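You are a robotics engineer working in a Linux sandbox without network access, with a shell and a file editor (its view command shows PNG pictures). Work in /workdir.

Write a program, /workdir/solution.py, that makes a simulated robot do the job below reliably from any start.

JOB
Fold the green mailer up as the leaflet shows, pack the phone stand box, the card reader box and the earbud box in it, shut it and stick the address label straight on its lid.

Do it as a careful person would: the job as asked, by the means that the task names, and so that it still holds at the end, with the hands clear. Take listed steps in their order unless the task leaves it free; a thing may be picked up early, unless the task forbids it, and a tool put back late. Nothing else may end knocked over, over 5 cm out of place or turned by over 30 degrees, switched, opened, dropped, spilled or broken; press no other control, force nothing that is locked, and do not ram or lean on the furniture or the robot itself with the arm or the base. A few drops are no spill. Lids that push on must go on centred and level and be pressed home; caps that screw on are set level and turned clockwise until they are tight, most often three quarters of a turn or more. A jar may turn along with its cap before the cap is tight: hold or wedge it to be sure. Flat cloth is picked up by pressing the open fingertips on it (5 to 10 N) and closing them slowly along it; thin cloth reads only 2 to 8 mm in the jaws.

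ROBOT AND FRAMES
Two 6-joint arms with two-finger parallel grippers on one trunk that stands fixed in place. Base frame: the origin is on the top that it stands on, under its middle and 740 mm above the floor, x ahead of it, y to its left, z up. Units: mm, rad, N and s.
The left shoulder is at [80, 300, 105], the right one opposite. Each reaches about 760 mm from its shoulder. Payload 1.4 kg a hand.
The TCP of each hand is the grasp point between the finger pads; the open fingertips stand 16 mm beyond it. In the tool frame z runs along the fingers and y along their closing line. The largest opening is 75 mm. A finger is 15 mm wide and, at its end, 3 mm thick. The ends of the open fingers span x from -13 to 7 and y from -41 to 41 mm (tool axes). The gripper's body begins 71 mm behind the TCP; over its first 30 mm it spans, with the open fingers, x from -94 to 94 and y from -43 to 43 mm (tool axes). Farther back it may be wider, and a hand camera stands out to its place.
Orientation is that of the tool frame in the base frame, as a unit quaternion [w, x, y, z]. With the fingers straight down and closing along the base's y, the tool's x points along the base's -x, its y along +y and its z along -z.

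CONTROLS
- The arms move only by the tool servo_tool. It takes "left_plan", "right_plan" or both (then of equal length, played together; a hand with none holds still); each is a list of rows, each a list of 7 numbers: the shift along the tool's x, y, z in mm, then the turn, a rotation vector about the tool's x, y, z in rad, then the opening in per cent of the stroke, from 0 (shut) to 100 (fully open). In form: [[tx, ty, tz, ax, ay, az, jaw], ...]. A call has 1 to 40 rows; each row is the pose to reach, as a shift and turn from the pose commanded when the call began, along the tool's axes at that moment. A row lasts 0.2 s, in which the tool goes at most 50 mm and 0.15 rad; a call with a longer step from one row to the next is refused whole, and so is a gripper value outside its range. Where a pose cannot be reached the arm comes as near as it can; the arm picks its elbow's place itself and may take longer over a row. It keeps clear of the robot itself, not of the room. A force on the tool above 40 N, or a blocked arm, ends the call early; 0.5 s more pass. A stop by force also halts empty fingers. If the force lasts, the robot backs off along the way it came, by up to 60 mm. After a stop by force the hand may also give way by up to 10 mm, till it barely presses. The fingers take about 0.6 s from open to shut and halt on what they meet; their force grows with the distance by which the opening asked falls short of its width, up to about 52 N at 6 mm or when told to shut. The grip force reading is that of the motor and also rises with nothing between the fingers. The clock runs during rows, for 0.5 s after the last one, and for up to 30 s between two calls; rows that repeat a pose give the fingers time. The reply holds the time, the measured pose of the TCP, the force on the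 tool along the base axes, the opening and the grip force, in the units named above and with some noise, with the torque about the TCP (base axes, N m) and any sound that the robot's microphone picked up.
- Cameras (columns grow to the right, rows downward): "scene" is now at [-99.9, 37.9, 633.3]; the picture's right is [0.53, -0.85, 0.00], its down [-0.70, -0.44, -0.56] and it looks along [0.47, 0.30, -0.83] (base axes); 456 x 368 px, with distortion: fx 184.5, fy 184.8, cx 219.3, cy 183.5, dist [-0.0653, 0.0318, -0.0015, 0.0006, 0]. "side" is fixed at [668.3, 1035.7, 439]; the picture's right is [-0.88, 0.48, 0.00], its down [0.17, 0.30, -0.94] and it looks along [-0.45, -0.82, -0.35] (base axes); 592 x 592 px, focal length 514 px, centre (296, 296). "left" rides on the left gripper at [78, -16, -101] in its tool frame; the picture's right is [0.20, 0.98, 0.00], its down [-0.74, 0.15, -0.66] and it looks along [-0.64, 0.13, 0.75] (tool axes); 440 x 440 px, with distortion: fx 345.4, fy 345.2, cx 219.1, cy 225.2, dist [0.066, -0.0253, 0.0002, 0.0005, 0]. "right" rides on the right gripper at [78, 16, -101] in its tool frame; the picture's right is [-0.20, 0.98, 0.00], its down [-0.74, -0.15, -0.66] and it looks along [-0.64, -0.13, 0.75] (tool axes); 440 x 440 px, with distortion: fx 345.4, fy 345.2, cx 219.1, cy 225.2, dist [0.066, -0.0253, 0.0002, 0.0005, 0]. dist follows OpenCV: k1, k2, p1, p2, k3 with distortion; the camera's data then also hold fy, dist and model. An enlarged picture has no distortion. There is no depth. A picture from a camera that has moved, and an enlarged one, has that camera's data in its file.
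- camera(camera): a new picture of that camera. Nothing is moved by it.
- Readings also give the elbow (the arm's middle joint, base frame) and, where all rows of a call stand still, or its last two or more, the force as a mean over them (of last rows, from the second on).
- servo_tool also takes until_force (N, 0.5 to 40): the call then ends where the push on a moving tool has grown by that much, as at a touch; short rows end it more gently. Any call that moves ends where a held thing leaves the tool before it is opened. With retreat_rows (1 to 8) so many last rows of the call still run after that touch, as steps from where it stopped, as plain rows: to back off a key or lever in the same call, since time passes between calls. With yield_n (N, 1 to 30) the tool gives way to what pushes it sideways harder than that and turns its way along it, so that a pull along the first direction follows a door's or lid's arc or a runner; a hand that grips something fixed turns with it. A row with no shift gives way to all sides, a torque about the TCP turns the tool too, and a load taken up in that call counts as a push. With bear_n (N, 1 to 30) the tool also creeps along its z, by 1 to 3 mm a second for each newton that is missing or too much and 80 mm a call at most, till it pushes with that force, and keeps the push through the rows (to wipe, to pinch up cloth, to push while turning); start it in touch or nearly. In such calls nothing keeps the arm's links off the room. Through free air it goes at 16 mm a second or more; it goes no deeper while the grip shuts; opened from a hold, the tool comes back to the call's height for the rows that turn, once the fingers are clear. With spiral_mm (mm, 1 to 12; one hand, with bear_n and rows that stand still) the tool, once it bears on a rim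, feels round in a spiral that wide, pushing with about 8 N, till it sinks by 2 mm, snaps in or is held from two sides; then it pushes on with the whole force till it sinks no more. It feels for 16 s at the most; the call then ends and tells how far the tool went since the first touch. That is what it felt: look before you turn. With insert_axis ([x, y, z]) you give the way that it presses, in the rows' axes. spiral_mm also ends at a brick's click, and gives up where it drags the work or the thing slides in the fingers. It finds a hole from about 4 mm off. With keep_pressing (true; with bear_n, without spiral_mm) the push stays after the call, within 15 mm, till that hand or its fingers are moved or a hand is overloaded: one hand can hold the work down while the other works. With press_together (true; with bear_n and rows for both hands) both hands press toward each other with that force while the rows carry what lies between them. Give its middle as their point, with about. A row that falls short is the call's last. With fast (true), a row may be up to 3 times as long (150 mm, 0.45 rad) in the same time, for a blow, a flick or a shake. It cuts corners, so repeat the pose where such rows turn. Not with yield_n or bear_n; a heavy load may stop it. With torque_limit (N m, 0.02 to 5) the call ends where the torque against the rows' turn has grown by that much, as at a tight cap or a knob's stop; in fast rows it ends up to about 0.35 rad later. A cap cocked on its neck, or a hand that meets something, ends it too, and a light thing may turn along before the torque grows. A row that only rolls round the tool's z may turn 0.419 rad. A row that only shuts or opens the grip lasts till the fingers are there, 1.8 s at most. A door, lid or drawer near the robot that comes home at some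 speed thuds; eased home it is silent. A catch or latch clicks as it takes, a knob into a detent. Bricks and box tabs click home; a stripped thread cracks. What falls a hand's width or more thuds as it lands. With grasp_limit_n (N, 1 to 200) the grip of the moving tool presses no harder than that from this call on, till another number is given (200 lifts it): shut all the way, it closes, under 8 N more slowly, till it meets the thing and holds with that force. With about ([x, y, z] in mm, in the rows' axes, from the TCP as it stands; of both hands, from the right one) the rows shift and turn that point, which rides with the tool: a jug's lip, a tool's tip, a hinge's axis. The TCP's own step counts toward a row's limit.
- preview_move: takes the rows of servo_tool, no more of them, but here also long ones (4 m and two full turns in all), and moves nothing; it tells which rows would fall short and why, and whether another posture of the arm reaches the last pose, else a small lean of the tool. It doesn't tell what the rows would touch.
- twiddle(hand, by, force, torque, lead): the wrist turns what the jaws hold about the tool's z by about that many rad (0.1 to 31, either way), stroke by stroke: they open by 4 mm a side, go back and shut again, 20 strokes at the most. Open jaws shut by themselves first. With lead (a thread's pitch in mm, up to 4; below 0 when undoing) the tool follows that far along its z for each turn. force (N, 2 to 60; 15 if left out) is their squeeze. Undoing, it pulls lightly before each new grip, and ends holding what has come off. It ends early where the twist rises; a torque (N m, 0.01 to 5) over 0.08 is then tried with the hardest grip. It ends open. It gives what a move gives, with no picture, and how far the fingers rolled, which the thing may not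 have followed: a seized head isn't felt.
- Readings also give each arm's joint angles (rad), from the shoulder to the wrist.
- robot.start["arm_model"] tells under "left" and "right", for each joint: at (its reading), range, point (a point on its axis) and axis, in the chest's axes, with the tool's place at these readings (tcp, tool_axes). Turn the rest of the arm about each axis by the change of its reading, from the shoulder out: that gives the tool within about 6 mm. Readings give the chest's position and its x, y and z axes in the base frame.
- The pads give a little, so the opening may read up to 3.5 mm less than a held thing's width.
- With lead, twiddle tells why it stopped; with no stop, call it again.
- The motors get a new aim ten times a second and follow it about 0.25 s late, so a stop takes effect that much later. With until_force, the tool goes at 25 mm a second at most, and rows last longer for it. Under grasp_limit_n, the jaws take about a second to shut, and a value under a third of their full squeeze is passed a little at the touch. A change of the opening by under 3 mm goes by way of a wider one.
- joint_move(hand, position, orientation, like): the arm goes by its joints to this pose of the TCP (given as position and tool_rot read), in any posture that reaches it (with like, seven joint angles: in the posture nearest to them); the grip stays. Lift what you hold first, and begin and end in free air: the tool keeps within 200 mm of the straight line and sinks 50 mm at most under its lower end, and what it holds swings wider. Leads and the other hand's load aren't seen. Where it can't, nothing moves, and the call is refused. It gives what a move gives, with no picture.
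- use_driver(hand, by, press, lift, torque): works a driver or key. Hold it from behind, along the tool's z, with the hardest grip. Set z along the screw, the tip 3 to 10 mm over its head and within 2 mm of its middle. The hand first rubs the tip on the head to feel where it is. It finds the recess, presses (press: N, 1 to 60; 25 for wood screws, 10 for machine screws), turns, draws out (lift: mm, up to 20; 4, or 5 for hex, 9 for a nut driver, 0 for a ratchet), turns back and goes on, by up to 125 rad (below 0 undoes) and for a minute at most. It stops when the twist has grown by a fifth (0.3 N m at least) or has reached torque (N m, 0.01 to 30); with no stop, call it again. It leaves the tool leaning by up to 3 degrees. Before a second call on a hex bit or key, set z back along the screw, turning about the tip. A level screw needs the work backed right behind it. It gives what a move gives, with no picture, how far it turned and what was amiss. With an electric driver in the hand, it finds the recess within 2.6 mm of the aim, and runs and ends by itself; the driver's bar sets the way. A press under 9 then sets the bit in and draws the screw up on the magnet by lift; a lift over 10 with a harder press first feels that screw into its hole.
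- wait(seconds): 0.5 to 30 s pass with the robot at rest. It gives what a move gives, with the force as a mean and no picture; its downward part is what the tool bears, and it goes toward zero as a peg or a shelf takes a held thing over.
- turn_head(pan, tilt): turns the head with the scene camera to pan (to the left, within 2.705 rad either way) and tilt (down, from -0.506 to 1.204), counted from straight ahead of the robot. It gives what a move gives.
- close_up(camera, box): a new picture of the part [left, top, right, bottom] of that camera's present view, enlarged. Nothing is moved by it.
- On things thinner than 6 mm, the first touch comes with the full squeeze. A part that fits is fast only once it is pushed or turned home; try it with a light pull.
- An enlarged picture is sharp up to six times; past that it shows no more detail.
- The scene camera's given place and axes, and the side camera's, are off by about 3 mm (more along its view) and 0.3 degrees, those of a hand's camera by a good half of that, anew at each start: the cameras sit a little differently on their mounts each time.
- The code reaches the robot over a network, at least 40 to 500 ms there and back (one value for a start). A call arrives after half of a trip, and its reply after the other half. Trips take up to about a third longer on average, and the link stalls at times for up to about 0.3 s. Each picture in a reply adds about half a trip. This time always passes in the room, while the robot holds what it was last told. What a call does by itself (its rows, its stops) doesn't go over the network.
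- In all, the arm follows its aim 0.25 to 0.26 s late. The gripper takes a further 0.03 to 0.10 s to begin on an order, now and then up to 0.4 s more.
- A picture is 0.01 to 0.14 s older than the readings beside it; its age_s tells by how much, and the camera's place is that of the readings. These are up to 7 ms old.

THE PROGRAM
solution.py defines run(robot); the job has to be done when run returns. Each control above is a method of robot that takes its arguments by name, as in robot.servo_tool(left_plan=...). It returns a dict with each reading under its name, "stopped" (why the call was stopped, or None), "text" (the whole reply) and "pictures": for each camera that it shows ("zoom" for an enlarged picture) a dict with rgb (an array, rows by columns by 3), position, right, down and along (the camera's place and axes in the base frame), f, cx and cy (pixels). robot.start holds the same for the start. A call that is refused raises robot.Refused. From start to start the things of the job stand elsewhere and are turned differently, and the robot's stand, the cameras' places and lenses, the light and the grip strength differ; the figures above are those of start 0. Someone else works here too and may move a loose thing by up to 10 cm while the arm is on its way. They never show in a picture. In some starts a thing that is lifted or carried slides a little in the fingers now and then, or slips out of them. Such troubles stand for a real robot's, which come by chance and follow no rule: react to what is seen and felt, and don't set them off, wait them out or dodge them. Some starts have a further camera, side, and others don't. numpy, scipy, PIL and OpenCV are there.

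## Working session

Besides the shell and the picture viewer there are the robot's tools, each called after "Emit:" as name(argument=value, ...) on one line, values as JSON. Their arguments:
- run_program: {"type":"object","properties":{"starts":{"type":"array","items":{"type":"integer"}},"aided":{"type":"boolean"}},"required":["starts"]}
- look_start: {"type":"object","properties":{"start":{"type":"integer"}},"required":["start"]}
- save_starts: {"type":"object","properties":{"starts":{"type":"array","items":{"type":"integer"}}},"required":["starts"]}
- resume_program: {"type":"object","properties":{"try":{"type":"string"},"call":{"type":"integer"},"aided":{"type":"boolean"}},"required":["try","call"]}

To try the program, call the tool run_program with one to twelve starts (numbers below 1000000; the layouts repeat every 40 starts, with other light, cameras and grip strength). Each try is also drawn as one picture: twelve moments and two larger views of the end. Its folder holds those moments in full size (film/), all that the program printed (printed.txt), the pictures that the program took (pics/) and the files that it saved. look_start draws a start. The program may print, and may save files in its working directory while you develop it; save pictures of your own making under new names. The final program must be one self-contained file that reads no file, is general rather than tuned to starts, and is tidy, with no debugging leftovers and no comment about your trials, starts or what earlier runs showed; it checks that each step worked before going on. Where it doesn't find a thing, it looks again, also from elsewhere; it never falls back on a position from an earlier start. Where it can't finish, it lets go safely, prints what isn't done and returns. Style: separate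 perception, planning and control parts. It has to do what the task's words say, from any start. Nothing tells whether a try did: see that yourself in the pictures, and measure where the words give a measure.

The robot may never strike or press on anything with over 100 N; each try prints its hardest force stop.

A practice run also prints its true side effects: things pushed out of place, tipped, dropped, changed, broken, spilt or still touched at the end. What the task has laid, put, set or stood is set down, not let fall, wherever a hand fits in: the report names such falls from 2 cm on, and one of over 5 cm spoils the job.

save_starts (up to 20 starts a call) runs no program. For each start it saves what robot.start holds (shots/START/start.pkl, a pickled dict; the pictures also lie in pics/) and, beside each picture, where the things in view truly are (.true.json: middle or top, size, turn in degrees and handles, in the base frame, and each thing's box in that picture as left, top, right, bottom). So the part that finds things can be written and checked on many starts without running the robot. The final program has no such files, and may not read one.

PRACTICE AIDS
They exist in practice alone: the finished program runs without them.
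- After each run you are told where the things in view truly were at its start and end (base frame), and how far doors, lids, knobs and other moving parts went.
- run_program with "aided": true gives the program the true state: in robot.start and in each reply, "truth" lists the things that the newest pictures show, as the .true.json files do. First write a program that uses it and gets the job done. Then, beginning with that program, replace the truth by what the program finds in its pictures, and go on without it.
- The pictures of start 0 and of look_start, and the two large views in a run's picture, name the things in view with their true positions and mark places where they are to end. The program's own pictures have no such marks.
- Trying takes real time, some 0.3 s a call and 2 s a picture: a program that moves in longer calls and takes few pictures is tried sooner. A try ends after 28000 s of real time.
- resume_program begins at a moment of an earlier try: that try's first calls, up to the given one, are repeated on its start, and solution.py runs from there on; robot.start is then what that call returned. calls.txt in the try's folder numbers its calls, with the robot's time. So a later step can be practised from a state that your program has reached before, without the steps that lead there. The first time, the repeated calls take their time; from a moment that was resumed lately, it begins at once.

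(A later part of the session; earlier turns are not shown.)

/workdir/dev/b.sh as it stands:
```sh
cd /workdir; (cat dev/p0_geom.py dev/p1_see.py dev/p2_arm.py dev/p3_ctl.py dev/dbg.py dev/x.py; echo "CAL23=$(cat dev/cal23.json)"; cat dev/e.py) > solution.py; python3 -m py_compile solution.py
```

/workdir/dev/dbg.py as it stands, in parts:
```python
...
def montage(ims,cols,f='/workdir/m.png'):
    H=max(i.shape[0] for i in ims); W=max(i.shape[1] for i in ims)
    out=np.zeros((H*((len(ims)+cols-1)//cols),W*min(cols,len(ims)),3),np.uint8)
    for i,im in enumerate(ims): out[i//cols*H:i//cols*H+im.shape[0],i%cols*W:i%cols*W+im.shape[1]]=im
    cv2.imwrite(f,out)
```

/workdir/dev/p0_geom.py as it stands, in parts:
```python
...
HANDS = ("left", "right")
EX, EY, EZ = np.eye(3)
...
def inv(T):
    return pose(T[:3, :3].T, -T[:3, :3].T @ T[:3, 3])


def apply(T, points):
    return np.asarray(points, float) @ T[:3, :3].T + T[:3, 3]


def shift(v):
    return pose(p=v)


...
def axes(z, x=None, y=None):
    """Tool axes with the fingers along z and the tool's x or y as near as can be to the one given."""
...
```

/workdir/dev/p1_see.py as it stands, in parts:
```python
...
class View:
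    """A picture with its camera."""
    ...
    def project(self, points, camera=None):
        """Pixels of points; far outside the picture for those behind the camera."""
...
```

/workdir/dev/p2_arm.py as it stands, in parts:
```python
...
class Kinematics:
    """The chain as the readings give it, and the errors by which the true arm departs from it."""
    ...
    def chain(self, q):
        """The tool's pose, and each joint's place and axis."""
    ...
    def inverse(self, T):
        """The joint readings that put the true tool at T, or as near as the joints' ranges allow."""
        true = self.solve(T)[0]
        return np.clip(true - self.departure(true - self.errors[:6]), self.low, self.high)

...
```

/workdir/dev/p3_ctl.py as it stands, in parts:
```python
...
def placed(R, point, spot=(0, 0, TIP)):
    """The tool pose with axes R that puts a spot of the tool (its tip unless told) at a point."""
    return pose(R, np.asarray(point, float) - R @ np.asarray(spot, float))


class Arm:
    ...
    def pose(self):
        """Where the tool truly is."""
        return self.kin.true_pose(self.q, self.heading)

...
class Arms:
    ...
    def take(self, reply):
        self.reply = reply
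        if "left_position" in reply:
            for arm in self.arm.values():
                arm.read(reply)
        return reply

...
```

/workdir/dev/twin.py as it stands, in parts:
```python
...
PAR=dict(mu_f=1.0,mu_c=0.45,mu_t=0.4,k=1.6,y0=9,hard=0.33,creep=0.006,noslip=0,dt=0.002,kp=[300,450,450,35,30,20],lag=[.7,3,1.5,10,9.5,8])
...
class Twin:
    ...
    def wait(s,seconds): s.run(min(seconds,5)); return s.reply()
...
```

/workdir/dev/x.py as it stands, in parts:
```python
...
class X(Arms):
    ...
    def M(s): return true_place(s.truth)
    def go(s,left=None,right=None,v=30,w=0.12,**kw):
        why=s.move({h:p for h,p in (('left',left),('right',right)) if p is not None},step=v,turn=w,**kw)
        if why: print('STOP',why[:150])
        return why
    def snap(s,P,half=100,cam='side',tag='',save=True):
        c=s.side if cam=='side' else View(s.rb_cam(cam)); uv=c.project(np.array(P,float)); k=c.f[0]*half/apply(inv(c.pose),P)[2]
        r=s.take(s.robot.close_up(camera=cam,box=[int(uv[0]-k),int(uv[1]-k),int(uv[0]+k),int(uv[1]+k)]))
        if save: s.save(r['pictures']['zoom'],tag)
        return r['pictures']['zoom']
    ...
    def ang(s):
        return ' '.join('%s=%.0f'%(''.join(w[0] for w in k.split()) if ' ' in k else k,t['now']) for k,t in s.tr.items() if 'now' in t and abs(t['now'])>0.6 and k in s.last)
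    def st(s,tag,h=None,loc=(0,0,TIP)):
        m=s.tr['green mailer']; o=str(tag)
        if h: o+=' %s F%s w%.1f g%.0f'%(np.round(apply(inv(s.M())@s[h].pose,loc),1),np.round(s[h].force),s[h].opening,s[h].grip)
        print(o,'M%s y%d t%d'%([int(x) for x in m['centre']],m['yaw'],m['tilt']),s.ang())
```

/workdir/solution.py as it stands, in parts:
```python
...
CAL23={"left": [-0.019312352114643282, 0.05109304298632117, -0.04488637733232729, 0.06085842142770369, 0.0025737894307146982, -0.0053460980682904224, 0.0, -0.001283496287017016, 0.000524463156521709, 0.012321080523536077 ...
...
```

```bash
cd /workdir/dev; cat p1_see.py dbg.py; ls ../runs; ls ../start0 ../start0/pics ../shots/23 ../shots/23/pics
```

```text
# ----------------------------------------------------------------------------
# Perception
# ----------------------------------------------------------------------------

class View:
    """A picture with its camera."""

    def __init__(self, picture, correction=np.eye(4)):
        self.rgb = picture["rgb"]
        R = np.column_stack([picture[k] for k in ("right", "down", "along")])
        self.pose = correction @ pose(Rotation.from_matrix(R).as_matrix(), picture["position"])
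        self.f = np.array([picture["f"], picture.get("fy", picture["f"])])
        self.centre = np.array([picture["cx"], picture["cy"]]) - 0.5
        self.dist = np.array(picture.get("dist", [0.0] * 5), float)
        self.size = np.array(self.rgb.shape[1::-1])
        self._green = None
        self.blocked = np.zeros(self.rgb.shape[:2], np.uint8)

    def block(self, points, camera=None, margin=0):
        """Marks what lies behind the convex body with these corners as not to be trusted."""
        uv = self.project(points.reshape(-1, 3), camera)
        hull = cv2.convexHull(np.clip(uv[uv[:, 0] > -1e4], -3000, 3000).astype(np.int32)) if (uv[:, 0] > -1e4).any() else None
        if hull is not None:
            cv2.fillConvexPoly(self.blocked, hull, 1)
            cv2.polylines(self.blocked, [hull], True, 1, 1 + 2 * margin)

    def block_own_hand(self, mount, opening):
        """The same for the gripper that carries this camera at `mount` in its tool frame."""
        for side in (1, -1):
            finger = finger_points(opening, side)
            for i in range(len(finger) - 1):
                self.block(finger[i:i + 2], mount, int(self.f[0] / 45))
        self.block(np.array([(x, y, z) for x in (-80, 10) for y in (-70, 70) for z in (-70, -90)]), mount, 4)

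    @property
    def green(self):
        """How green each pixel is; about 0 for wood, grey and white, 0.2 for the card."""
        if self._green is None:
            r, g, b = cv2.split(cv2.GaussianBlur(self.rgb.astype(np.float32), (0, 0), 0.8))
            self._green = np.clip(np.minimum(g - r, 2.2 * (g - b)) / (r + g + b + 20), -0.02, 0.3)
        return self._green

    def project(self, points, camera=None):
        """Pixels of points; far outside the picture for those behind the camera."""
        q = apply(inv(self.pose if camera is None else camera), points)
        depth = np.maximum(q[..., 2], 1.0)
        x, y = q[..., 0] / depth, q[..., 1] / depth
        k1, k2, p1, p2, _ = self.dist
        r = np.minimum(x * x + y * y, 2.5)
        gain = 1 + k1 * r + k2 * r * r
        uv = np.stack([x * gain + 2 * p1 * x * y + p2 * (r + 2 * x * x),
                       y * gain + p1 * (r + 2 * y * y) + 2 * p2 * x * y], -1) * self.f + self.centre
        return np.where(q[..., 2:] > 1, uv, -1e4)

    def shows(self, uv, margin=2):
        return ((uv >= margin) & (uv < self.size - 1 - margin)).all(-1)

    def sample(self, image, uv):
        uv = uv.astype(np.float32)
        return cv2.remap(image, uv[..., 0], uv[..., 1], cv2.INTER_LINEAR, borderMode=cv2.BORDER_REPLICATE)


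def cut_samples(step=5.0):
    """Points along the blank's cut edges: panel names, flat places, outward normals."""
    names, places, normals = [], [], []
    for name, panel in PANELS.items():
        for a, b in panel.cuts:
            n = max(1, int(np.linalg.norm(b - a) / step))
            normal = unit([a[1] - b[1], b[0] - a[0]])
            probe = ((a + b) / 2 + normal * 0.5)[None]
            if inside(panel.outline, probe)[0] and not any(inside(slot, probe)[0] for slot in SLOTS):
                normal = -normal
            for t in (np.arange(n) + 0.5) / n:
                names.append(name)
                places.append([*(a + (b - a) * t), 0])
                normals.append([*normal, 0])
    return np.array(names), np.array(places), np.array(normals)


CUT_PANEL, CUT_PLACE, CUT_NORMAL = cut_samples()


def hidden_by_card(poses, eye, points, owners):
    """Which points are hidden from the eye by a panel other than their own."""
    hidden = np.zeros(len(points), bool)
    for name, T in poses.items():
        back = inv(T)
        e, p = apply(back, eye) - EZ * CARD / 2, apply(back, points) - EZ * CARD / 2
        crossing = np.flatnonzero((e[2] * p[:, 2] < 0) & (np.abs(p[:, 2]) > 0.5) & (owners != name))
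        if len(crossing):
            t = (e[2] / (e[2] - p[crossing, 2]))[:, None]
            hidden[crossing] |= inside(PANELS[name].outline, (e + t * (p[crossing] - e))[:, :2])
    return hidden


def place_samples(poses, names, flat):
    points = np.empty_like(flat)
    for name in set(names):
        mine = names == name
        points[mine] = apply(poses[name], flat[mine])
    return points


def match_edges(view, camera, poses, reach):
    """Pairs the visible cut edges with green-to-other steps up to `reach` mm away in the picture.

    Gives the panel names, flat places, found pixels, pixel normals and mm per pixel of the matches,
    and the panel names of all the samples that were looked for."""
    eye, flat = camera[:3, 3], CUT_PLACE.copy()
    facing = np.empty(len(flat))
    for name, T in poses.items():
        mine = CUT_PANEL == name
        to_eye = apply(inv(T), eye) - flat[mine] - EZ * CARD / 2
        facing[mine] = to_eye[:, 2] / np.linalg.norm(to_eye, axis=1)
    flat[:, 2] = np.where(facing > 0, CARD, 0.0)
    points = place_samples(poses, CUT_PANEL, flat)
    uv = view.project(points, camera)
    keep = view.shows(uv, 4) & (np.abs(facing) > 0.12)
    keep[keep] = view.blocked[tuple(uv[keep, ::-1].astype(int).T)] == 0
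    keep[keep] = ~hidden_by_card(poses, eye, points[keep], CUT_PANEL[keep])
    names, flat, uv, points = CUT_PANEL[keep], flat[keep], uv[keep], points[keep]
    if not len(names):
        return names, flat, uv, uv, np.zeros(0), names
    along = view.project(place_samples(poses, names, flat + np.cross(CUT_NORMAL[keep], EZ)), camera) - uv
    outward = view.project(place_samples(poses, names, flat + CUT_NORMAL[keep]), camera) - uv
    normal = along[:, ::-1] * [1, -1] / np.linalg.norm(along, axis=1)[:, None]
    normal *= np.sign((normal * outward).sum(1))[:, None]
    scale = np.linalg.norm(points - eye, axis=1) / view.f[0]
    span = np.maximum(reach / scale, 3.0)
    steps = np.arange(-np.ceil(span.max()) - 3, np.ceil(span.max()) + 4)
    line = uv[:, None] + steps[None, :, None] * normal[:, None]
    green = view.sample(view.green, line)
    drop = green[:, :-2] - green[:, 2:]
    drop[(green[:, :-2] < 0.06) | ~view.shows(line[:, 1:-1], 1) | (view.sample(view.blocked, line[:, 1:-1]) > 0)] = 0
    offsets = steps[1:-1]
    score = drop * np.clip(1.3 - (offsets / span[:, None]) ** 2, 0, 1) * (np.abs(offsets) <= span[:, None])
    rows, best = np.arange(len(names)), np.clip(score.argmax(1), 1, len(offsets) - 2)
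    a, b, c = (drop[rows, best + k] for k in (-1, 0, 1))
    offset = offsets[best] + np.clip(0.5 * (c - a) / np.maximum(2 * b - a - c, 1e-6), -1, 1)
    ok = score[rows, best] > 0.03
    return names[ok], flat[ok], (uv + offset[:, None] * normal)[ok], normal[ok], scale[ok], names


def fit_edges(views, model, sigma, reaches=(14, 9, 6, 4, 2.5, 2)):
    """Robust fit of a few numbers x, of spread sigma about zero, to the cut edges in the views.

    model(x) gives the views' cameras and the panels' poses. Returns x, its covariance, and for each
    panel how many edge samples were (met, looked for)."""
    sigma = np.asarray(sigma, float)
    x = np.zeros(len(sigma))
    for reach in reaches:
        cameras, poses = model(x)
        matches = [match_edges(view, camera, poses, reach) for view, camera in zip(views, cameras)]

        def misses(x):
            cameras, poses = model(x)
            return np.concatenate([
                ((view.project(place_samples(poses, names, flat), camera) - uv) * normal).sum(1) * scale
                for view, camera, (names, flat, uv, normal, scale, _) in zip(views, cameras, matches)])

        start = misses(x)
        J = np.column_stack([(misses(x + d) - start) / 0.01 for d in np.diag(sigma) * 0.01])
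        step = np.zeros(len(x))
        for width in (reach, reach / 2, reach / 4, reach / 4):
            weight = 1 / (1 + ((start + J @ step) / width) ** 2) ** 2 / 4
            H = J.T @ (J * weight[:, None]) + np.eye(len(x))
            step = -np.linalg.solve(H, J.T @ (weight * start) + x / sigma)
        x = x + step * sigma
    met = np.concatenate([m[0] for m in matches])[np.abs(start + J @ step) < 1.0]
    sought = np.concatenate([m[5] for m in matches])
    return x, np.linalg.inv(H) * np.outer(sigma, sigma), {n: ((met == n).sum(), (sought == n).sum()) for n in PANELS}
import pickle, json, glob, time
np.set_printoptions(precision=2, suppress=True, linewidth=200)
def draw(view,camera,poses,k=1):
    im=(255*(view.rgb[:,:,::-1]/255.)**0.7).astype(np.uint8).copy()
    if k!=1: im=cv2.resize(im,None,fx=k,fy=k,interpolation=cv2.INTER_CUBIC)
    for n,T in poses.items():
        z=CARD if apply(inv(T),camera[:3,3])[2]>1.5 else 0
        for a,b in PANELS[n].cuts:
            P=np.linspace([*a,z],[*b,z],max(2,int(np.linalg.norm(a-b)/2))); P=apply(T,P)
            hid=hidden_by_card(poses,camera[:3,3],P,np.array([n]*len(P)))
            for (u,v),hd in zip((view.project(P,camera)+0.5)*k-0.5,hid):
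                if not hd and 0<=u<im.shape[1]-1 and 0<=v<im.shape[0]-1: im[int(round(v)),int(round(u))]=(0,0,255)
    return im
def true_place(truth):
    T={t['name'].replace('green mailer ',''):t for t in truth}; m=T['green mailer']
    ref={'front wall':(HALF_X,0),'back wall':(-HALF_X,0),'left outer wall':(0,-HALF_Y),'right outer wall':(0,HALF_Y)}
    A=[(0,0)];B=[m['centre'][:2]]
    for k,v in ref.items():
        if k in T: A.append(v);B.append(T[k]['pivot'][:2])
    y0=np.radians(m['yaw']-90); A=np.array(A,float);B=np.array(B,float)
    if len(A)>2:
        a=A-A.mean(0);b=B-B.mean(0); y=np.arctan2((a[:,0]*b[:,1]-a[:,1]*b[:,0]).sum(),(a*b).sum()); y0+=np.clip(wrap(y-y0),-.009,.009)
    R=rot(EZ*y0); t=B.mean(0)-R[:2,:2]@A.mean(0); return pose(R,[*t,0])
def montage(ims,cols,f='/workdir/m.png'):
    H=max(i.shape[0] for i in ims); W=max(i.shape[1] for i in ims)
    out=np.zeros((H*((len(ims)+cols-1)//cols),W*min(cols,len(ims)),3),np.uint8)
    for i,im in enumerate(ims): out[i//cols*H:i//cols*H+im.shape[0],i%cols*W:i%cols*W+im.shape[1]]=im
    cv2.imwrite(f,out)
004_start0
005_start0
006_start0
007_start23
008_start23
009_start23
010_start23
011_start23
012_start23
013_start23
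014_start23
015_start23
016_start23
017_start23
018_start23
019_start0
019_start23
020_start23
021_start23
022_start23
023_start23
024_start23
025_start23
026_start23
027_start23
../shots/23:
pics
start.pkl

../shots/23/pics:
000_left.json
000_left.png
000_left.true.json
000_right.json
000_right.png
000_right.true.json
000_scene.json
000_scene.png
000_scene.true.json
000_side.json
000_side.png
000_side.true.json

../start0:
pics

../start0/pics:
000_left.json
000_left.png
000_right.json
000_right.png
000_scene.json
000_scene.png
000_side.json
000_side.png
```

View /workdir/start0/pics/000_side.png

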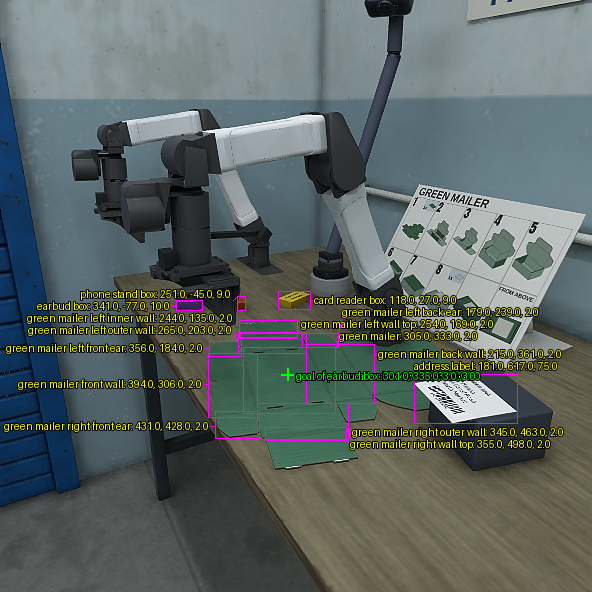

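```bash
cd /workdir; cat runs/023_start23/printed.txt | tail -50; tail -30 runs/023_start23/calls.txt | cut -c1-150; python3 -c "
import json
d=json.load(open('shots/23/pics/000_scene.true.json'))
for t in d['things']: print({k:v for k,v in t.items() if k!='box'})
"
```

```text
held [-26.7  67.2   5. ] F[-0. 10. 22.] w0.0 g42 M[246, 87, 2] y87 t0 
[0.47 1.12 0.8  1.46 0.87 0.75] 0.0208945937563446
in [127.8 -52.6   6.9] F[10.  1.  0.] w0.1 g40 M[246, 86, 2] y87 t0 fw=15
55 [108.3 -52.   31.4] F[14. -2. -2.] w0.1 g41 M[244, 84, 2] y86 t0 fw=37
  rel M[244, 84, 2] y86 t0 fw=17
  10s fw=17
70 [ 97.2 -51.9  37.8] F[11. -3.  1.] w0.1 g40 M[242, 82, 2] y85 t0 fw=50
  rel M[242, 82, 2] y85 t0 fw=23
  10s fw=23
90 [ 80.6 -47.9  42.9] F[ 4. -5. -3.] w0.1 g40 M[238, 80, 2] y82 t0 fw=65
  rel M[237, 79, 2] y82 t0 fw=32
  10s fw=32
90 [ 81.6 -45.7  43.3] F[ 2. -4. -2.] w0.1 g41 M[231, 77, 2] y79 t0 fw=64
66 127.4 s servo_tool
67 130.3 s servo_tool
68 131.4 s wait
69 131.5 s close_up
70 132.8 s servo_tool
71 135.4 s servo_tool
72 136.7 s servo_tool
73 138.1 s servo_tool
74 141.2 s servo_tool
75 143.3 s servo_tool
76 145.5 s servo_tool
77 145.6 s close_up
78 148.7 s servo_tool
79 151.8 s servo_tool
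80 162.4 s wait
81 164.2 s servo_tool
82 166.3 s servo_tool
83 169.4 s servo_tool
84 172.5 s servo_tool
85 183.1 s wait
86 185.0 s servo_tool
87 187.0 s servo_tool
88 190.1 s servo_tool
89 193.0 s servo_tool
90 203.6 s wait
91 205.4 s servo_tool
92 207.4 s servo_tool
93 210.5 s servo_tool
94 226.1 s wait
95 226.2 s close_up
{'name': 'green mailer', 'centre': [259.0, 95.0, 2.0], 'size': [206.0, 123.0, 3.0], 'yaw': 86.0, 'tilt': 0, 'foot_top_z': [0.0, 3.0]}
{'name': 'phone stand box', 'centre': [284.0, -264.0, 9.0], 'size': [100.0, 45.0, 17.0], 'yaw': 64.0, 'tilt': 0, 'foot_top_z': [0.0, 17.0]}
{'name': 'green mailer inside', 'top': [255.0, 95.0, 3.0], 'size': [162.0, 96.0], 'yaw': 86.0}
{'name': 'card reader box', 'centre': [3.0, -109.0, 9.0], 'size': [70.0, 40.0, 17.0], 'yaw': 95.0, 'tilt': 0, 'foot_top_z': [0.0, 17.0]}
{'name': 'earbud box', 'centre': [328.0, -152.0, 10.0], 'size': [55.0, 55.0, 20.0], 'yaw': -24.0, 'tilt': 0, 'foot_top_z': [0.0, 20.0]}
{'name': 'address label', 'centre': [266.0, 519.0, 75.0], 'size': [100.0, 92.0, 0.0], 'yaw': 106.0, 'tilt': 0, 'foot_top_z': [74.0, 76.0]}
{'name': 'green mailer right front ear', 'centre': [360.0, 216.0, 2.0], 'handles': [[357.0, 238.0, 2.0]], 'moves': 'turns', 'axis': [1.0, -0.06, 0.0], 'pivot': [360.0, 188.0, 2.0], 'now': -0.0, 'shut_open': [90.0, 0.0]}
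{'name': 'green mailer right inner wall', 'centre': [272.0, 301.0, 2.0], 'handles': [[274.0, 326.0, 2.0]], 'moves': 'turns', 'axis': [1.0, -0.06, 0.0], 'pivot': [270.0, 269.0, 2.0], 'now': 0.0, 'shut_open': [90.0, 0.0]}
{'name': 'green mailer right wall top', 'centre': [270.0, 266.0, 2.0], 'moves': 'turns', 'axis': [1.0, -0.06, 0.0], 'pivot': [270.0, 263.0, 2.0], 'now': 0.0, 'shut_open': [90.0, 0.0]}
{'name': 'green mailer right outer wall', 'centre': [268.0, 230.0, 2.0], 'moves': 'turns', 'axis': [1.0, -0.06, 0.0], 'pivot': [266.0, 198.0, 2.0], 'now': 0.0, 'shut_open': [90.0, 0.0]}
{'name': 'green mailer front wall', 'centre': [352.0, 89.0, 2.0], 'moves': 'turns', 'axis': [-0.06, -1.0, 0.0], 'pivot': [320.0, 91.0, 2.0], 'now': 0.0, 'shut_open': [90.0, 0.0]}
{'name': 'green mailer right back ear', 'centre': [175.0, 228.0, 2.0], 'handles': [[180.0, 250.0, 2.0]], 'moves': 'turns', 'axis': [1.0, -0.06, 0.0], 'pivot': [171.0, 201.0, 2.0], 'now': 0.0, 'shut_open': [90.0, 0.0]}
{'name': 'green mailer left inner wall', 'centre': [246.0, -112.0, 2.0], 'handles': [[244.0, -136.0, 2.0]], 'moves': 'turns', 'axis': [-1.0, 0.06, 0.0], 'pivot': [248.0, -80.0, 2.0], 'now': 0.0, 'shut_open': [90.0, 0.0]}
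{'name': 'label feeder', 'centre': [230.0, 509.0, 38.0], 'size': [120.0, 118.0, 75.0], 'yaw': 106.0, 'tilt': 0, 'foot_top_z': [0.0, 75.0]}
{'name': 'green mailer left front ear', 'centre': [343.0, -38.0, 2.0], 'handles': [[338.0, -60.0, 2.0]], 'moves': 'turns', 'axis': [-1.0, 0.06, 0.0], 'pivot': [347.0, -11.0, 2.0], 'now': -0.0, 'shut_open': [90.0, 0.0]}
{'name': 'green mailer left wall top', 'centre': [248.0, -77.0, 2.0], 'moves': 'turns', 'axis': [-1.0, 0.06, 0.0], 'pivot': [248.0, -73.0, 2.0], 'now': 0.0, 'shut_open': [90.0, 0.0]}
```

```bash
cd /workdir; ls runs/023_start23 runs/023_start23/film | head -60; sed -n '/^def run/,$p' runs/023_start23/solution.py 2>/dev/null
```

```text
runs/023_start23:
calls.txt
film
film.png
pics
printed.txt
s01_.png
s02_.png
solution.py

runs/023_start23/film:
00_29s.png
01_45s.png
02_62s.png
03_72s.png
04_83s.png
05_96s.png
06_118s.png
07_133s.png
08_149s.png
09_173s.png
10_204s.png
11_226s.png
def run(robot):
    c=X(robot,CAL23,23); c.snap([350,90,0],60,save=False); M=c.M(); Xa,Ya,Za=M[:3,:3].T
    p=lambda *a: apply(M,a)
    c.go(left=shift(Za*40)@c['left'].aim,right=shift(Za*60-Ya*60)@c['right'].aim)
    Rl=axes(-Za-0.5*Ya+0.2*Xa,x=-Xa)
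    c.go(left=(placed(Rl,p(-25,70,70)),0)); c.go(left=placed(Rl,p(-25,70,10)),hold=1); c.go(left=placed(Rl,p(-25,70,-5)),v=4); c.st('held','left'); M=c.M()
    R=axes(-Za-0.6*Xa+0.6*Ya,x=-Xa+Za); e=(7,0,16)
    q,miss=c['right'].kin.inverse(placed(R,p(130,-50,8),e),c['right'].q); print(q,miss)
    c.go(right=[(placed(R,p(100,-50,90),e),0),placed(R,p(150,-50,60),e)])
    def at(a,r=52):
        a=np.radians(a); return placed(R,p(61.5+r*np.cos(a)+1.5*np.sin(a),-50,max(10,1.5+r*np.sin(a)-1.5*np.cos(a))),e)
    for amax,hold in [(55,0),(70,0),(90,0),(90,15),(110,0),(130,0),(150,0),(175,0),(175,15)]:
        a0=c.tr['front wall']['now']; M=c.M()
        T0=at(a0-10,80); c.go(right=[shift(Za*40)@T0,T0],hold=1)
        c.go(right=at(a0-10,57),v=4,hold=1)
        if amax<60: c.st('in','right',e); c.snap(p(100,-50,20),80)
        pts=[at(a) for a in np.linspace(a0,amax,9)]
        c.go(right=pts,v=8,hold=2)
        if hold: c.take(robot.wait(seconds=hold))
        c.st(amax,'right',e)
        if c.tr['front wall']['now']<amax-25: break
        back=[at(a) for a in np.linspace(amax,max(a0,amax*0.4),6)]
        c.go(right=back+[shift(Xa*50)@back[-1]],v=15); c.st('  rel'); c.take(robot.wait(seconds=10)); print('  10s',c.ang())
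    c.snap(p(60,0,30),140)
```

```bash
cd /workdir; cat > dev/e.py <<'E'
def run(robot):
    c=X(robot,CAL23,23); c.snap([330,90,20],70,save=False); M=c.M(); Xa,Ya,Za=M[:3,:3].T
    p=lambda *a: apply(M,a)
    R=axes(-Za-0.6*Xa+0.6*Ya,x=-Xa+Za); e=(7,0,16)
    fw=lambda: c.tr['front wall']['now']
    def at(a,r=50,y=-25):
        a=np.radians(a); return placed(R,p(61.5+r*np.cos(a)+1.5*np.sin(a),y,1.5+r*np.sin(a)-1.5*np.cos(a)),e)
    c.go(right=[at(50,y=-48),at(15,62,-48)],v=15); c.st('rel')
    c.go(left=shift(-Za*8)@c['left'].aim,v=4); c.st('held','left')
    for amax in [90,110,130,150,170]:
        a=fw(); M=c.M(); Xa,Ya,Za=M[:3,:3].T
        c.go(right=[at(max(a-20,12),55)],v=15)
        while fw()<amax-3 and a<amax+35:
            a2=a+np.clip(amax-fw(),5,25); M=c.M()
            if c.go(right=[at(x) for x in np.linspace(a,a2,4)[1:]],v=8): break
            a=a2
        c.st('%d cmd %d'%(amax,a),'right',e); c.snap(p(60,0,30),110)
        c.go(right=[at(x) for x in np.linspace(a,max(15,fw()-75),8)],v=15); c.st('  rel'); c.take(robot.wait(seconds=15)); print('  15s',c.ang())
    c.snap(p(60,0,30),140)
E
sh dev/b.sh
```

```text
(no output)
```

Emit:
resume_program(try="023_start23", call=94, aided=true)

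```text
start 23: the program ran to its end; ended at 355 s after 48 calls; force stops 2, the hardest at 47 N; side effects: order is still touched; order front is still touched; order right front ear is still touched; picture: runs/028_start23/film.png
truly, at the start (base frame, mm): green mailer middle [259.0, 95.0, 2.0], turned 86.0 degrees; phone stand box middle [284.0, -264.0, 9.0], turned 64.0 degrees; green mailer inside top [255.0, 95.0, 3.0], turned 86.0 degrees; card reader box middle [3.0, -109.0, 9.0], turned 95.0 degrees; earbud box middle [328.0, -152.0, 10.0], turned -24.0 degrees; address label middle [266.0, 519.0, 75.0], turned 106.0 degrees; green mailer right front ear middle [360.0, 216.0, 2.0], turned to -0.0 degrees (shut 90.0, open 0.0); green mailer right inner wall middle [272.0, 301.0, 2.0], turned to 0.0 degrees (shut 90.0, open 0.0); green mailer right wall top middle [270.0, 266.0, 2.0], turned to 0.0 degrees (shut 90.0, open 0.0); green mailer right outer wall middle [268.0, 230.0, 2.0], turned to 0.0 degrees (shut 90.0, open 0.0); green mailer front wall middle [352.0, 89.0, 2.0], turned to 0.0 degrees (shut 90.0, open 0.0); green mailer right back ear middle [175.0, 228.0, 2.0], turned to 0.0 degrees (shut 90.0, open 0.0); green mailer left inner wall middle [246.0, -112.0, 2.0], turned to 0.0 degrees (shut 90.0, open 0.0); label feeder middle [230.0, 509.0, 38.0], turned 106.0 degrees; green mailer left front ear middle [343.0, -38.0, 2.0], turned to -0.0 degrees (shut 90.0, open 0.0); green mailer left wall top middle [248.0, -77.0, 2.0], turned to 0.0 degrees (shut 90.0, open 0.0)
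truly, at the end (base frame, mm): green mailer middle [223.0, 74.0, 2.0], turned 73.0 degrees; phone stand box middle [284.0, -264.0, 9.0], turned 64.0 degrees; green mailer inside top [219.0, 75.0, 3.0], turned 73.0 degrees; card reader box middle [3.0, -109.0, 9.0], turned 95.0 degrees; earbud box middle [328.0, -152.0, 10.0], turned -24.0 degrees; address label middle [266.0, 519.0, 75.0], turned 106.0 degrees; green mailer front wall middle [253.0, 64.0, 14.0], turned to 156.7 degrees (shut 90.0, open 0.0); green mailer right outer wall middle [263.0, 204.0, 2.0], turned to 0.1 degrees (shut 90.0, open 0.0); green mailer right front ear middle [296.0, 167.0, 37.0], turned to -66.9 degrees (shut 90.0, open 0.0); green mailer left front ear middle [231.0, -45.0, 37.0], turned to -66.0 degrees (shut 90.0, open 0.0); green mailer right back ear middle [171.0, 223.0, 2.0], turned to 0.1 degrees (shut 90.0, open 0.0); green mailer right wall top middle [273.0, 238.0, 2.0], turned to -0.0 degrees (shut 90.0, open 0.0); green mailer back wall middle [133.0, 101.0, 2.0], turned to 0.0 degrees (shut 90.0, open 0.0); green mailer left outer wall middle [182.0, -56.0, 2.0], turned to 0.1 degrees (shut 90.0, open 0.0); green mailer right inner wall middle [284.0, 272.0, 2.0], turned to -0.0 degrees (shut 90.0, open 0.0); green mailer left wall top middle [172.0, -90.0, 2.0], turned to -0.1 degrees (shut 90.0, open 0.0)
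truly, parts that move: green mailer right front ear turns from 90 (shut) to 0 (open) degrees: -0 at the start, -70.8 to -0 on the way, -66.9 at the end; green mailer right inner wall turns from 90 (shut) to 0 (open) degrees: 0 at the start, 0 to 0 on the way, -0 at the end; green mailer right wall top turns from 90 (shut) to 0 (open) degrees: 0 at the start, 0 to 0 on the way, -0 at the end; green mailer right outer wall turns from 90 (shut) to 0 (open) degrees: 0 at the start, 0 to 0.1 on the way, 0.1 at the end; green mailer front wall turns from 90 (shut) to 0 (open) degrees: 0 at the start, 0 to 158.5 on the way, 156.7 at the end; green mailer right back ear turns from 90 (shut) to 0 (open) degrees: 0 at the start, 0 to 0.1 on the way, 0.1 at the end; green mailer left inner wall turns from 90 (shut) to 0 (open) degrees: 0 at the start, 0 to 0 on the way, 0 at the end; green mailer left front ear turns from 90 (shut) to 0 (open) degrees: -0 at the start, -70.8 to -0 on the way, -66 at the end
rel M[229, 77, 2] y78 t0 fw=35
held [-26.5  67.7   2.9] F[-6. 11. 33.] w0.0 g42 M[229, 76, 2] y78 t0 fw=35
90 cmd 95 [ 62.1 -18.7  54.7] F[10.  0. -2.] w0.1 g41 M[228, 74, 2] y77 t0 fw=91
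  rel M[228, 74, 2] y77 t0 fw=45
  15s fw=45
110 cmd 111 [ 45.8 -17.2  55.5] F[10.  2. -2.] w0.1 g40 M[228, 73, 2] y77 t0 fw=108
  rel M[228, 73, 2] y77 t0 fw=54
  15s fw=54
130 cmd 136 [ 27.6 -17.9  48.5] F[10. -4.  4.] w0.1 g41 M[228, 72, 2] y77 t0 fw=128 rfe=-22
  rel M[228, 72, 2] y77 t0 fw=68 rfe=-7
  15s fw=68 rfe=-7
150 cmd 182 [12.1 -7.3 31.9] F[ 10. -12.  18.] w0.1 g41 M[225, 72, 2] y75 t0 fw=149 lfe=-35 rfe=-47
  rel M[225, 72, 2] y75 t0 fw=86 lfe=-16 rfe=-23
  15s fw=86 lfe=-16 rfe=-23
STOP stopped in row 3 (right hand): the force on the tool passed its limit at 45 N (the readings are from after the stop); the commanded pose is now the me
170 cmd 202 [  6.4 -17.4  30.3] F[ 4. -7. 10.] w0.1 g40 M[223, 74, 2] y73 t0 fw=158 lfe=-71 rfe=-71
STOP stopped in row 5 (right hand): the force on the tool passed its limit at 47 N (the readings are from after the stop); the commanded pose is now the me
  rel M[223, 74, 2] y73 t0 fw=158 lfe=-69 rfe=-69
  15s fw=157 lfe=-66 rfe=-67
```

```bash
cd /workdir
cat > dev/e.py <<'E'
def run(robot):
    c=X(robot,CAL23,23); c.snap([330,90,20],70,save=False); M=c.M(); Xa,Ya,Za=M[:3,:3].T
    p=lambda *a: apply(M,a)
    R=axes(-Za-0.6*Xa+0.6*Ya,x=-Xa+Za); e=(7,0,16)
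    fw=lambda: c.tr['front wall']['now']
    def at(a,r=50,y=-25):
        a=np.radians(a); return placed(R,p(61.5+r*np.cos(a)+1.5*np.sin(a),y,1.5+r*np.sin(a)-1.5*np.cos(a)),e)
    c.go(right=[at(50,y=-48),at(15,62,-48)],v=15); c.st('rel')
    c.go(left=shift(-Za*8)@c['left'].aim,v=4); c.st('held','left')
    for hold in [0,0,0,0,1,4,0]:
        M=c.M(); Xa,Ya,Za=M[:3,:3].T
        c.go(right=[at(x) for x in np.linspace(20,95,9)],v=12); a=[fw()]
        for i in range(hold): c.take(robot.wait(seconds=30)); a.append(fw())
        c.go(right=[at(x) for x in np.linspace(95,20,8)],v=15); print(hold,a,'rest',fw())
    for i in range(2): c.take(robot.wait(seconds=30)); print(fw())
E
sh dev/b.sh
```

```text
(no output)
```

Emit:
resume_program(try="023_start23", call=94, aided=true)

```text
start 23: the program ran to its end; ended at 477 s after 25 calls; force stops 0; side effects: order is still touched; picture: runs/029_start23/film.png
truly, at the start (base frame, mm): green mailer middle [259.0, 95.0, 2.0], turned 86.0 degrees; phone stand box middle [284.0, -264.0, 9.0], turned 64.0 degrees; green mailer inside top [255.0, 95.0, 3.0], turned 86.0 degrees; card reader box middle [3.0, -109.0, 9.0], turned 95.0 degrees; earbud box middle [328.0, -152.0, 10.0], turned -24.0 degrees; address label middle [266.0, 519.0, 75.0], turned 106.0 degrees; green mailer right front ear middle [360.0, 216.0, 2.0], turned to -0.0 degrees (shut 90.0, open 0.0); green mailer right inner wall middle [272.0, 301.0, 2.0], turned to 0.0 degrees (shut 90.0, open 0.0); green mailer right wall top middle [270.0, 266.0, 2.0], turned to 0.0 degrees (shut 90.0, open 0.0); green mailer right outer wall middle [268.0, 230.0, 2.0], turned to 0.0 degrees (shut 90.0, open 0.0); green mailer front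 wall middle [352.0, 89.0, 2.0], turned to 0.0 degrees (shut 90.0, open 0.0); green mailer right back ear middle [175.0, 228.0, 2.0], turned to 0.0 degrees (shut 90.0, open 0.0); green mailer left inner wall middle [246.0, -112.0, 2.0], turned to 0.0 degrees (shut 90.0, open 0.0); label feeder middle [230.0, 509.0, 38.0], turned 106.0 degrees; green mailer left front ear middle [343.0, -38.0, 2.0], turned to -0.0 degrees (shut 90.0, open 0.0); green mailer left wall top middle [248.0, -77.0, 2.0], turned to 0.0 degrees (shut 90.0, open 0.0)
truly, at the end (base frame, mm): green mailer middle [225.0, 70.0, 2.0], turned 75.0 degrees; phone stand box middle [284.0, -264.0, 9.0], turned 64.0 degrees; green mailer inside top [221.0, 71.0, 3.0], turned 75.0 degrees; card reader box middle [3.0, -109.0, 9.0], turned 95.0 degrees; earbud box middle [328.0, -152.0, 10.0], turned -24.0 degrees; address label middle [266.0, 519.0, 75.0], turned 106.0 degrees; green mailer front wall middle [302.0, 49.0, 28.0], turned to 55.8 degrees (shut 90.0, open 0.0); green mailer right outer wall middle [260.0, 201.0, 2.0], turned to 0.1 degrees (shut 90.0, open 0.0); green mailer right back ear middle [169.0, 217.0, 2.0], turned to 0.1 degrees (shut 90.0, open 0.0); green mailer right wall top middle [270.0, 236.0, 2.0], turned to -0.1 degrees (shut 90.0, open 0.0); green mailer left front ear middle [268.0, -74.0, 27.0], turned to -0.0 degrees (shut 90.0, open 0.0); green mailer back wall middle [134.0, 94.0, 2.0], turned to 0.0 degrees (shut 90.0, open 0.0); green mailer right front ear middle [335.0, 172.0, 27.0], turned to -0.0 degrees (shut 90.0, open 0.0); green mailer right inner wall middle [279.0, 270.0, 2.0], turned to -0.0 degrees (shut 90.0, open 0.0); green mailer left outer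 wall middle [189.0, -61.0, 2.0], turned to 0.1 degrees (shut 90.0, open 0.0); green mailer right lid wing middle [75.0, 231.0, 2.0], turned to 0.0 degrees (shut 90.0, open 0.0)
truly, parts that move: green mailer right front ear turns from 90 (shut) to 0 (open) degrees: -0 at the start, -0 to -0 on the way, -0 at the end; green mailer right inner wall turns from 90 (shut) to 0 (open) degrees: 0 at the start, 0 to 0 on the way, -0 at the end; green mailer right wall top turns from 90 (shut) to 0 (open) degrees: 0 at the start, -0.1 to 0 on the way, -0.1 at the end; green mailer right outer wall turns from 90 (shut) to 0 (open) degrees: 0 at the start, 0 to 0.1 on the way, 0.1 at the end; green mailer front wall turns from 90 (shut) to 0 (open) degrees: 0 at the start, 0 to 96.4 on the way, 55.8 at the end; green mailer right back ear turns from 90 (shut) to 0 (open) degrees: 0 at the start, 0 to 0.1 on the way, 0.1 at the end; green mailer left inner wall turns from 90 (shut) to 0 (open) degrees: 0 at the start, 0 to 0 on the way, 0 at the end; green mailer left front ear turns from 90 (shut) to 0 (open) degrees: -0 at the start, -0 to -0 on the way, -0 at the end
rel M[229, 77, 2] y78 t0 fw=35
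held [-27.   67.5   2.9] F[-5. 12. 33.] w0.0 g42 M[229, 76, 2] y78 t0 fw=35
0 [86.7] rest 42.1
0 [93.8] rest 46.3
0 [94.6] rest 48.8
0 [95.7] rest 50.7
1 [95.5, 95.7] rest 55.5
4 [96.0, 96.2, 96.2, 96.2, 96.2] rest 55.8
0 [96.4] rest 55.9
55.8
55.8
```

```bash
cd /workdir
python3 - <<'E'
import pickle,numpy as np
L=pickle.load(open('runs/020_start23/fric.pkl','rb')); print(type(L),len(L)); print(L[0] if isinstance(L,list) else L.keys())
L,TR,am=pickle.load(open('runs/012_start23/sysid.pkl','rb')); print(len(L)); print(L[3][0],L[3][1],{k:v for k,v in L[3][2].items() if k!='truth' and k!='text'} if isinstance(L[3][2],dict) else L[3][2]); print(am['left'])
E
```

```text
<class 'tuple'> 2Traceback (most recent call last):
  File "<stdin>", line 2, in <module>
AttributeError: 'tuple' object has no attribute 'keys'
```

```bash
cd /workdir; python3 - <<'E'
import pickle,numpy as np
np.set_printoptions(precision=3,suppress=True,linewidth=200)
L=pickle.load(open('runs/020_start23/fric.pkl','rb')); print(len(L[0]),str(L[0][5])[:700])
L,TR,am=pickle.load(open('runs/012_start23/sysid.pkl','rb')); print(len(L)); print(L[3][0],L[3][1],str(L[3][2])[:900]); print(am['left']['range'])
E
```

```text
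232 ('wait', {'left': (array([-0.342,  0.26 ,  1.74 ,  1.214,  1.168,  0.593]), array([0., 0., 0., 0., 0., 0.]), array([-0.342,  0.257,  1.74 ,  1.211,  1.162,  0.593]), array([-2.6, -0.2,  0.8])), 'right': (array([-0.343,  0.015,  2.128,  0.644,  1.614, -1.217]), array([0., 0., 0., 0., 0., 0.]), array([-0.346,  0.012,  2.131,  0.634,  1.604, -1.215]), array([-3.7,  2.6, -1.1]))})
208
left [[ -0.682   0.461   0.567 290.592]
 [  0.276   0.881  -0.385 254.755]
 [ -0.677  -0.106  -0.728  63.378]
 [  0.      0.      0.      1.   ]] {'stopped': None, 'time_s': 8.0, 'left_position': [291.7, 255.4, 62.5], 'left_tool_rot': [0.344, 0.201, 0.908, -0.132], 'left_force': [0.7, -1.9, -3.6], 'left_mean force': [0.48, -1.72, -3.25], 'left_moment': [0.03, -0.07, 0.09], 'left_gripper_width': 74.8, 'left_finger_force': 0.1, 'left_joint angles': [-0.037, -0.579, 0.0, 2.604, 0.464, 1.162, -0.332], 'left_elbow': [-65.9, 295.2, 325.2], 'right_position': [278.9, -479.9, 109.8], 'right_tool_rot': [-0.005, 0.386, 0.923, 0.0], 'right_force': [3.1, -2.4, 0.7], 'right_mean force': [2.69, -2.9, 1.11], 'right_moment': [0.02, 0.09, 0.03], 'right_gripper_width': 75.3, 'right_finger_force': 0.1, 'right_joint angles': [-0.7, 0.218, 0.0, 1.644, 1.288, 1.574, 0.093], 'right_elbow': [120.9, -351.1, 361.9], "left joints allow a turn about the tool's z of": [1.745, -2.618], 'chest position': [0.1, -0.3, 105.0], 'chest axes': [[1.0, 0.0, 0.0], [0.0, 
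[[-2.58309, 3.01942], [-1.53589, 2.05949], [0.0, 0.0], [0.03491, 3.05433], [-1.53589, 1.53589], [0.03491, 3.10669], [-2.05949, 2.05949]]
```

```bash
cd /workdir; cat > dev/t11.py <<'E'
import sys; sys.path.insert(0,'/workdir/dev')
from twin import *
L=pickle.load(open('/workdir/runs/020_start23/fric.pkl','rb'))[0]
st=pickle.load(open('/workdir/shots/23/start.pkl','rb'))
for h in HANDS:
    K=Kinematics(st['arm_model'][h],np.array(st['chest position'])); A=[];B=[]
    for kind,d in L:
        qa,tr,q,F=d[h]; T,pl,tu=K.chain(q)
        J=np.c_[np.cross(tu,(T[:3,3]-pl)/1000),tu].T
        A.append(-np.linalg.inv(J.T)[:3]*(qa+tr-q)); B.append(F)
    A=np.concatenate(A);B=np.concatenate(B); x=np.linalg.lstsq(A,B,rcond=None)[0]; print(h,x,B.std(),(B-A@x).std())
    q=K.inverse(pose(axes(-EZ,y=EY),(280,100*K.side,20))); T,pl,tu=K.chain(q); J=np.cross(tu,(apply(T,(0,0,16))-pl)/1000).T
    for kp in (np.abs(x),np.array(PAR['kp'])): print(np.linalg.eigh(1000*J@np.diag(1/kp)@J.T))
E
python3 dev/t11.py
```

```text
left [11.63 99.22 34.66  3.28 -0.05  4.38] 2.365386475279309 2.1237843397152525
EighResult(eigenvalues=array([  2.38,  23.93, 661.83]), eigenvectors=array([[ 0.1 , -0.8 , -0.6 ],
       [ 0.1 ,  0.61, -0.79],
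       [ 0.99,  0.02,  0.14]]))
EighResult(eigenvalues=array([0.29, 1.48, 2.21]), eigenvectors=array([[ 0.1 ,  0.61, -0.78],
       [ 0.1 ,  0.78,  0.62],
       [ 0.99, -0.14,  0.02]]))
right [ 21.66 111.89 -12.11   1.85   5.06   1.64] 2.429320932868654 2.2304656649772006
EighResult(eigenvalues=array([ 4.55, 11.49, 46.33]), eigenvectors=array([[ 0.06, -0.61, -0.79],
       [-0.13,  0.78, -0.61],
       [ 0.99,  0.14, -0.03]]))
EighResult(eigenvalues=array([0.29, 1.48, 2.21]), eigenvectors=array([[ 0.1 , -0.61, -0.78],
       [-0.1 ,  0.78, -0.62],
       [ 0.99,  0.14,  0.02]]))
```

```bash
cd /workdir; cat > dev/t12.py <<'E'
import sys; sys.path.insert(0,'/workdir/dev')
from twin import *
ims=[]
for s in (23,0,5,26):
    st=pickle.load(open(f'/workdir/shots/{s}/start.pkl','rb'))
    if 'side' not in st['pictures']: continue
    v=View(st['pictures']['side']); im=(255*(v.rgb[:,:,::-1]/255.)**0.6).astype(np.uint8).copy()
    for p in [(0,0,0),(0,0,50),(0,0,100),(-50,0,200),(-100,0,300),(-150,0,450),(-160,0,600)]:
        u=v.project(np.array(p,float)); cv2.circle(im,tuple(int(x) for x in u),3,(0,0,255),-1)
    ims.append(im)
montage(ims,2)
E
python3 dev/t12.py
```

```text
(no output)
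```

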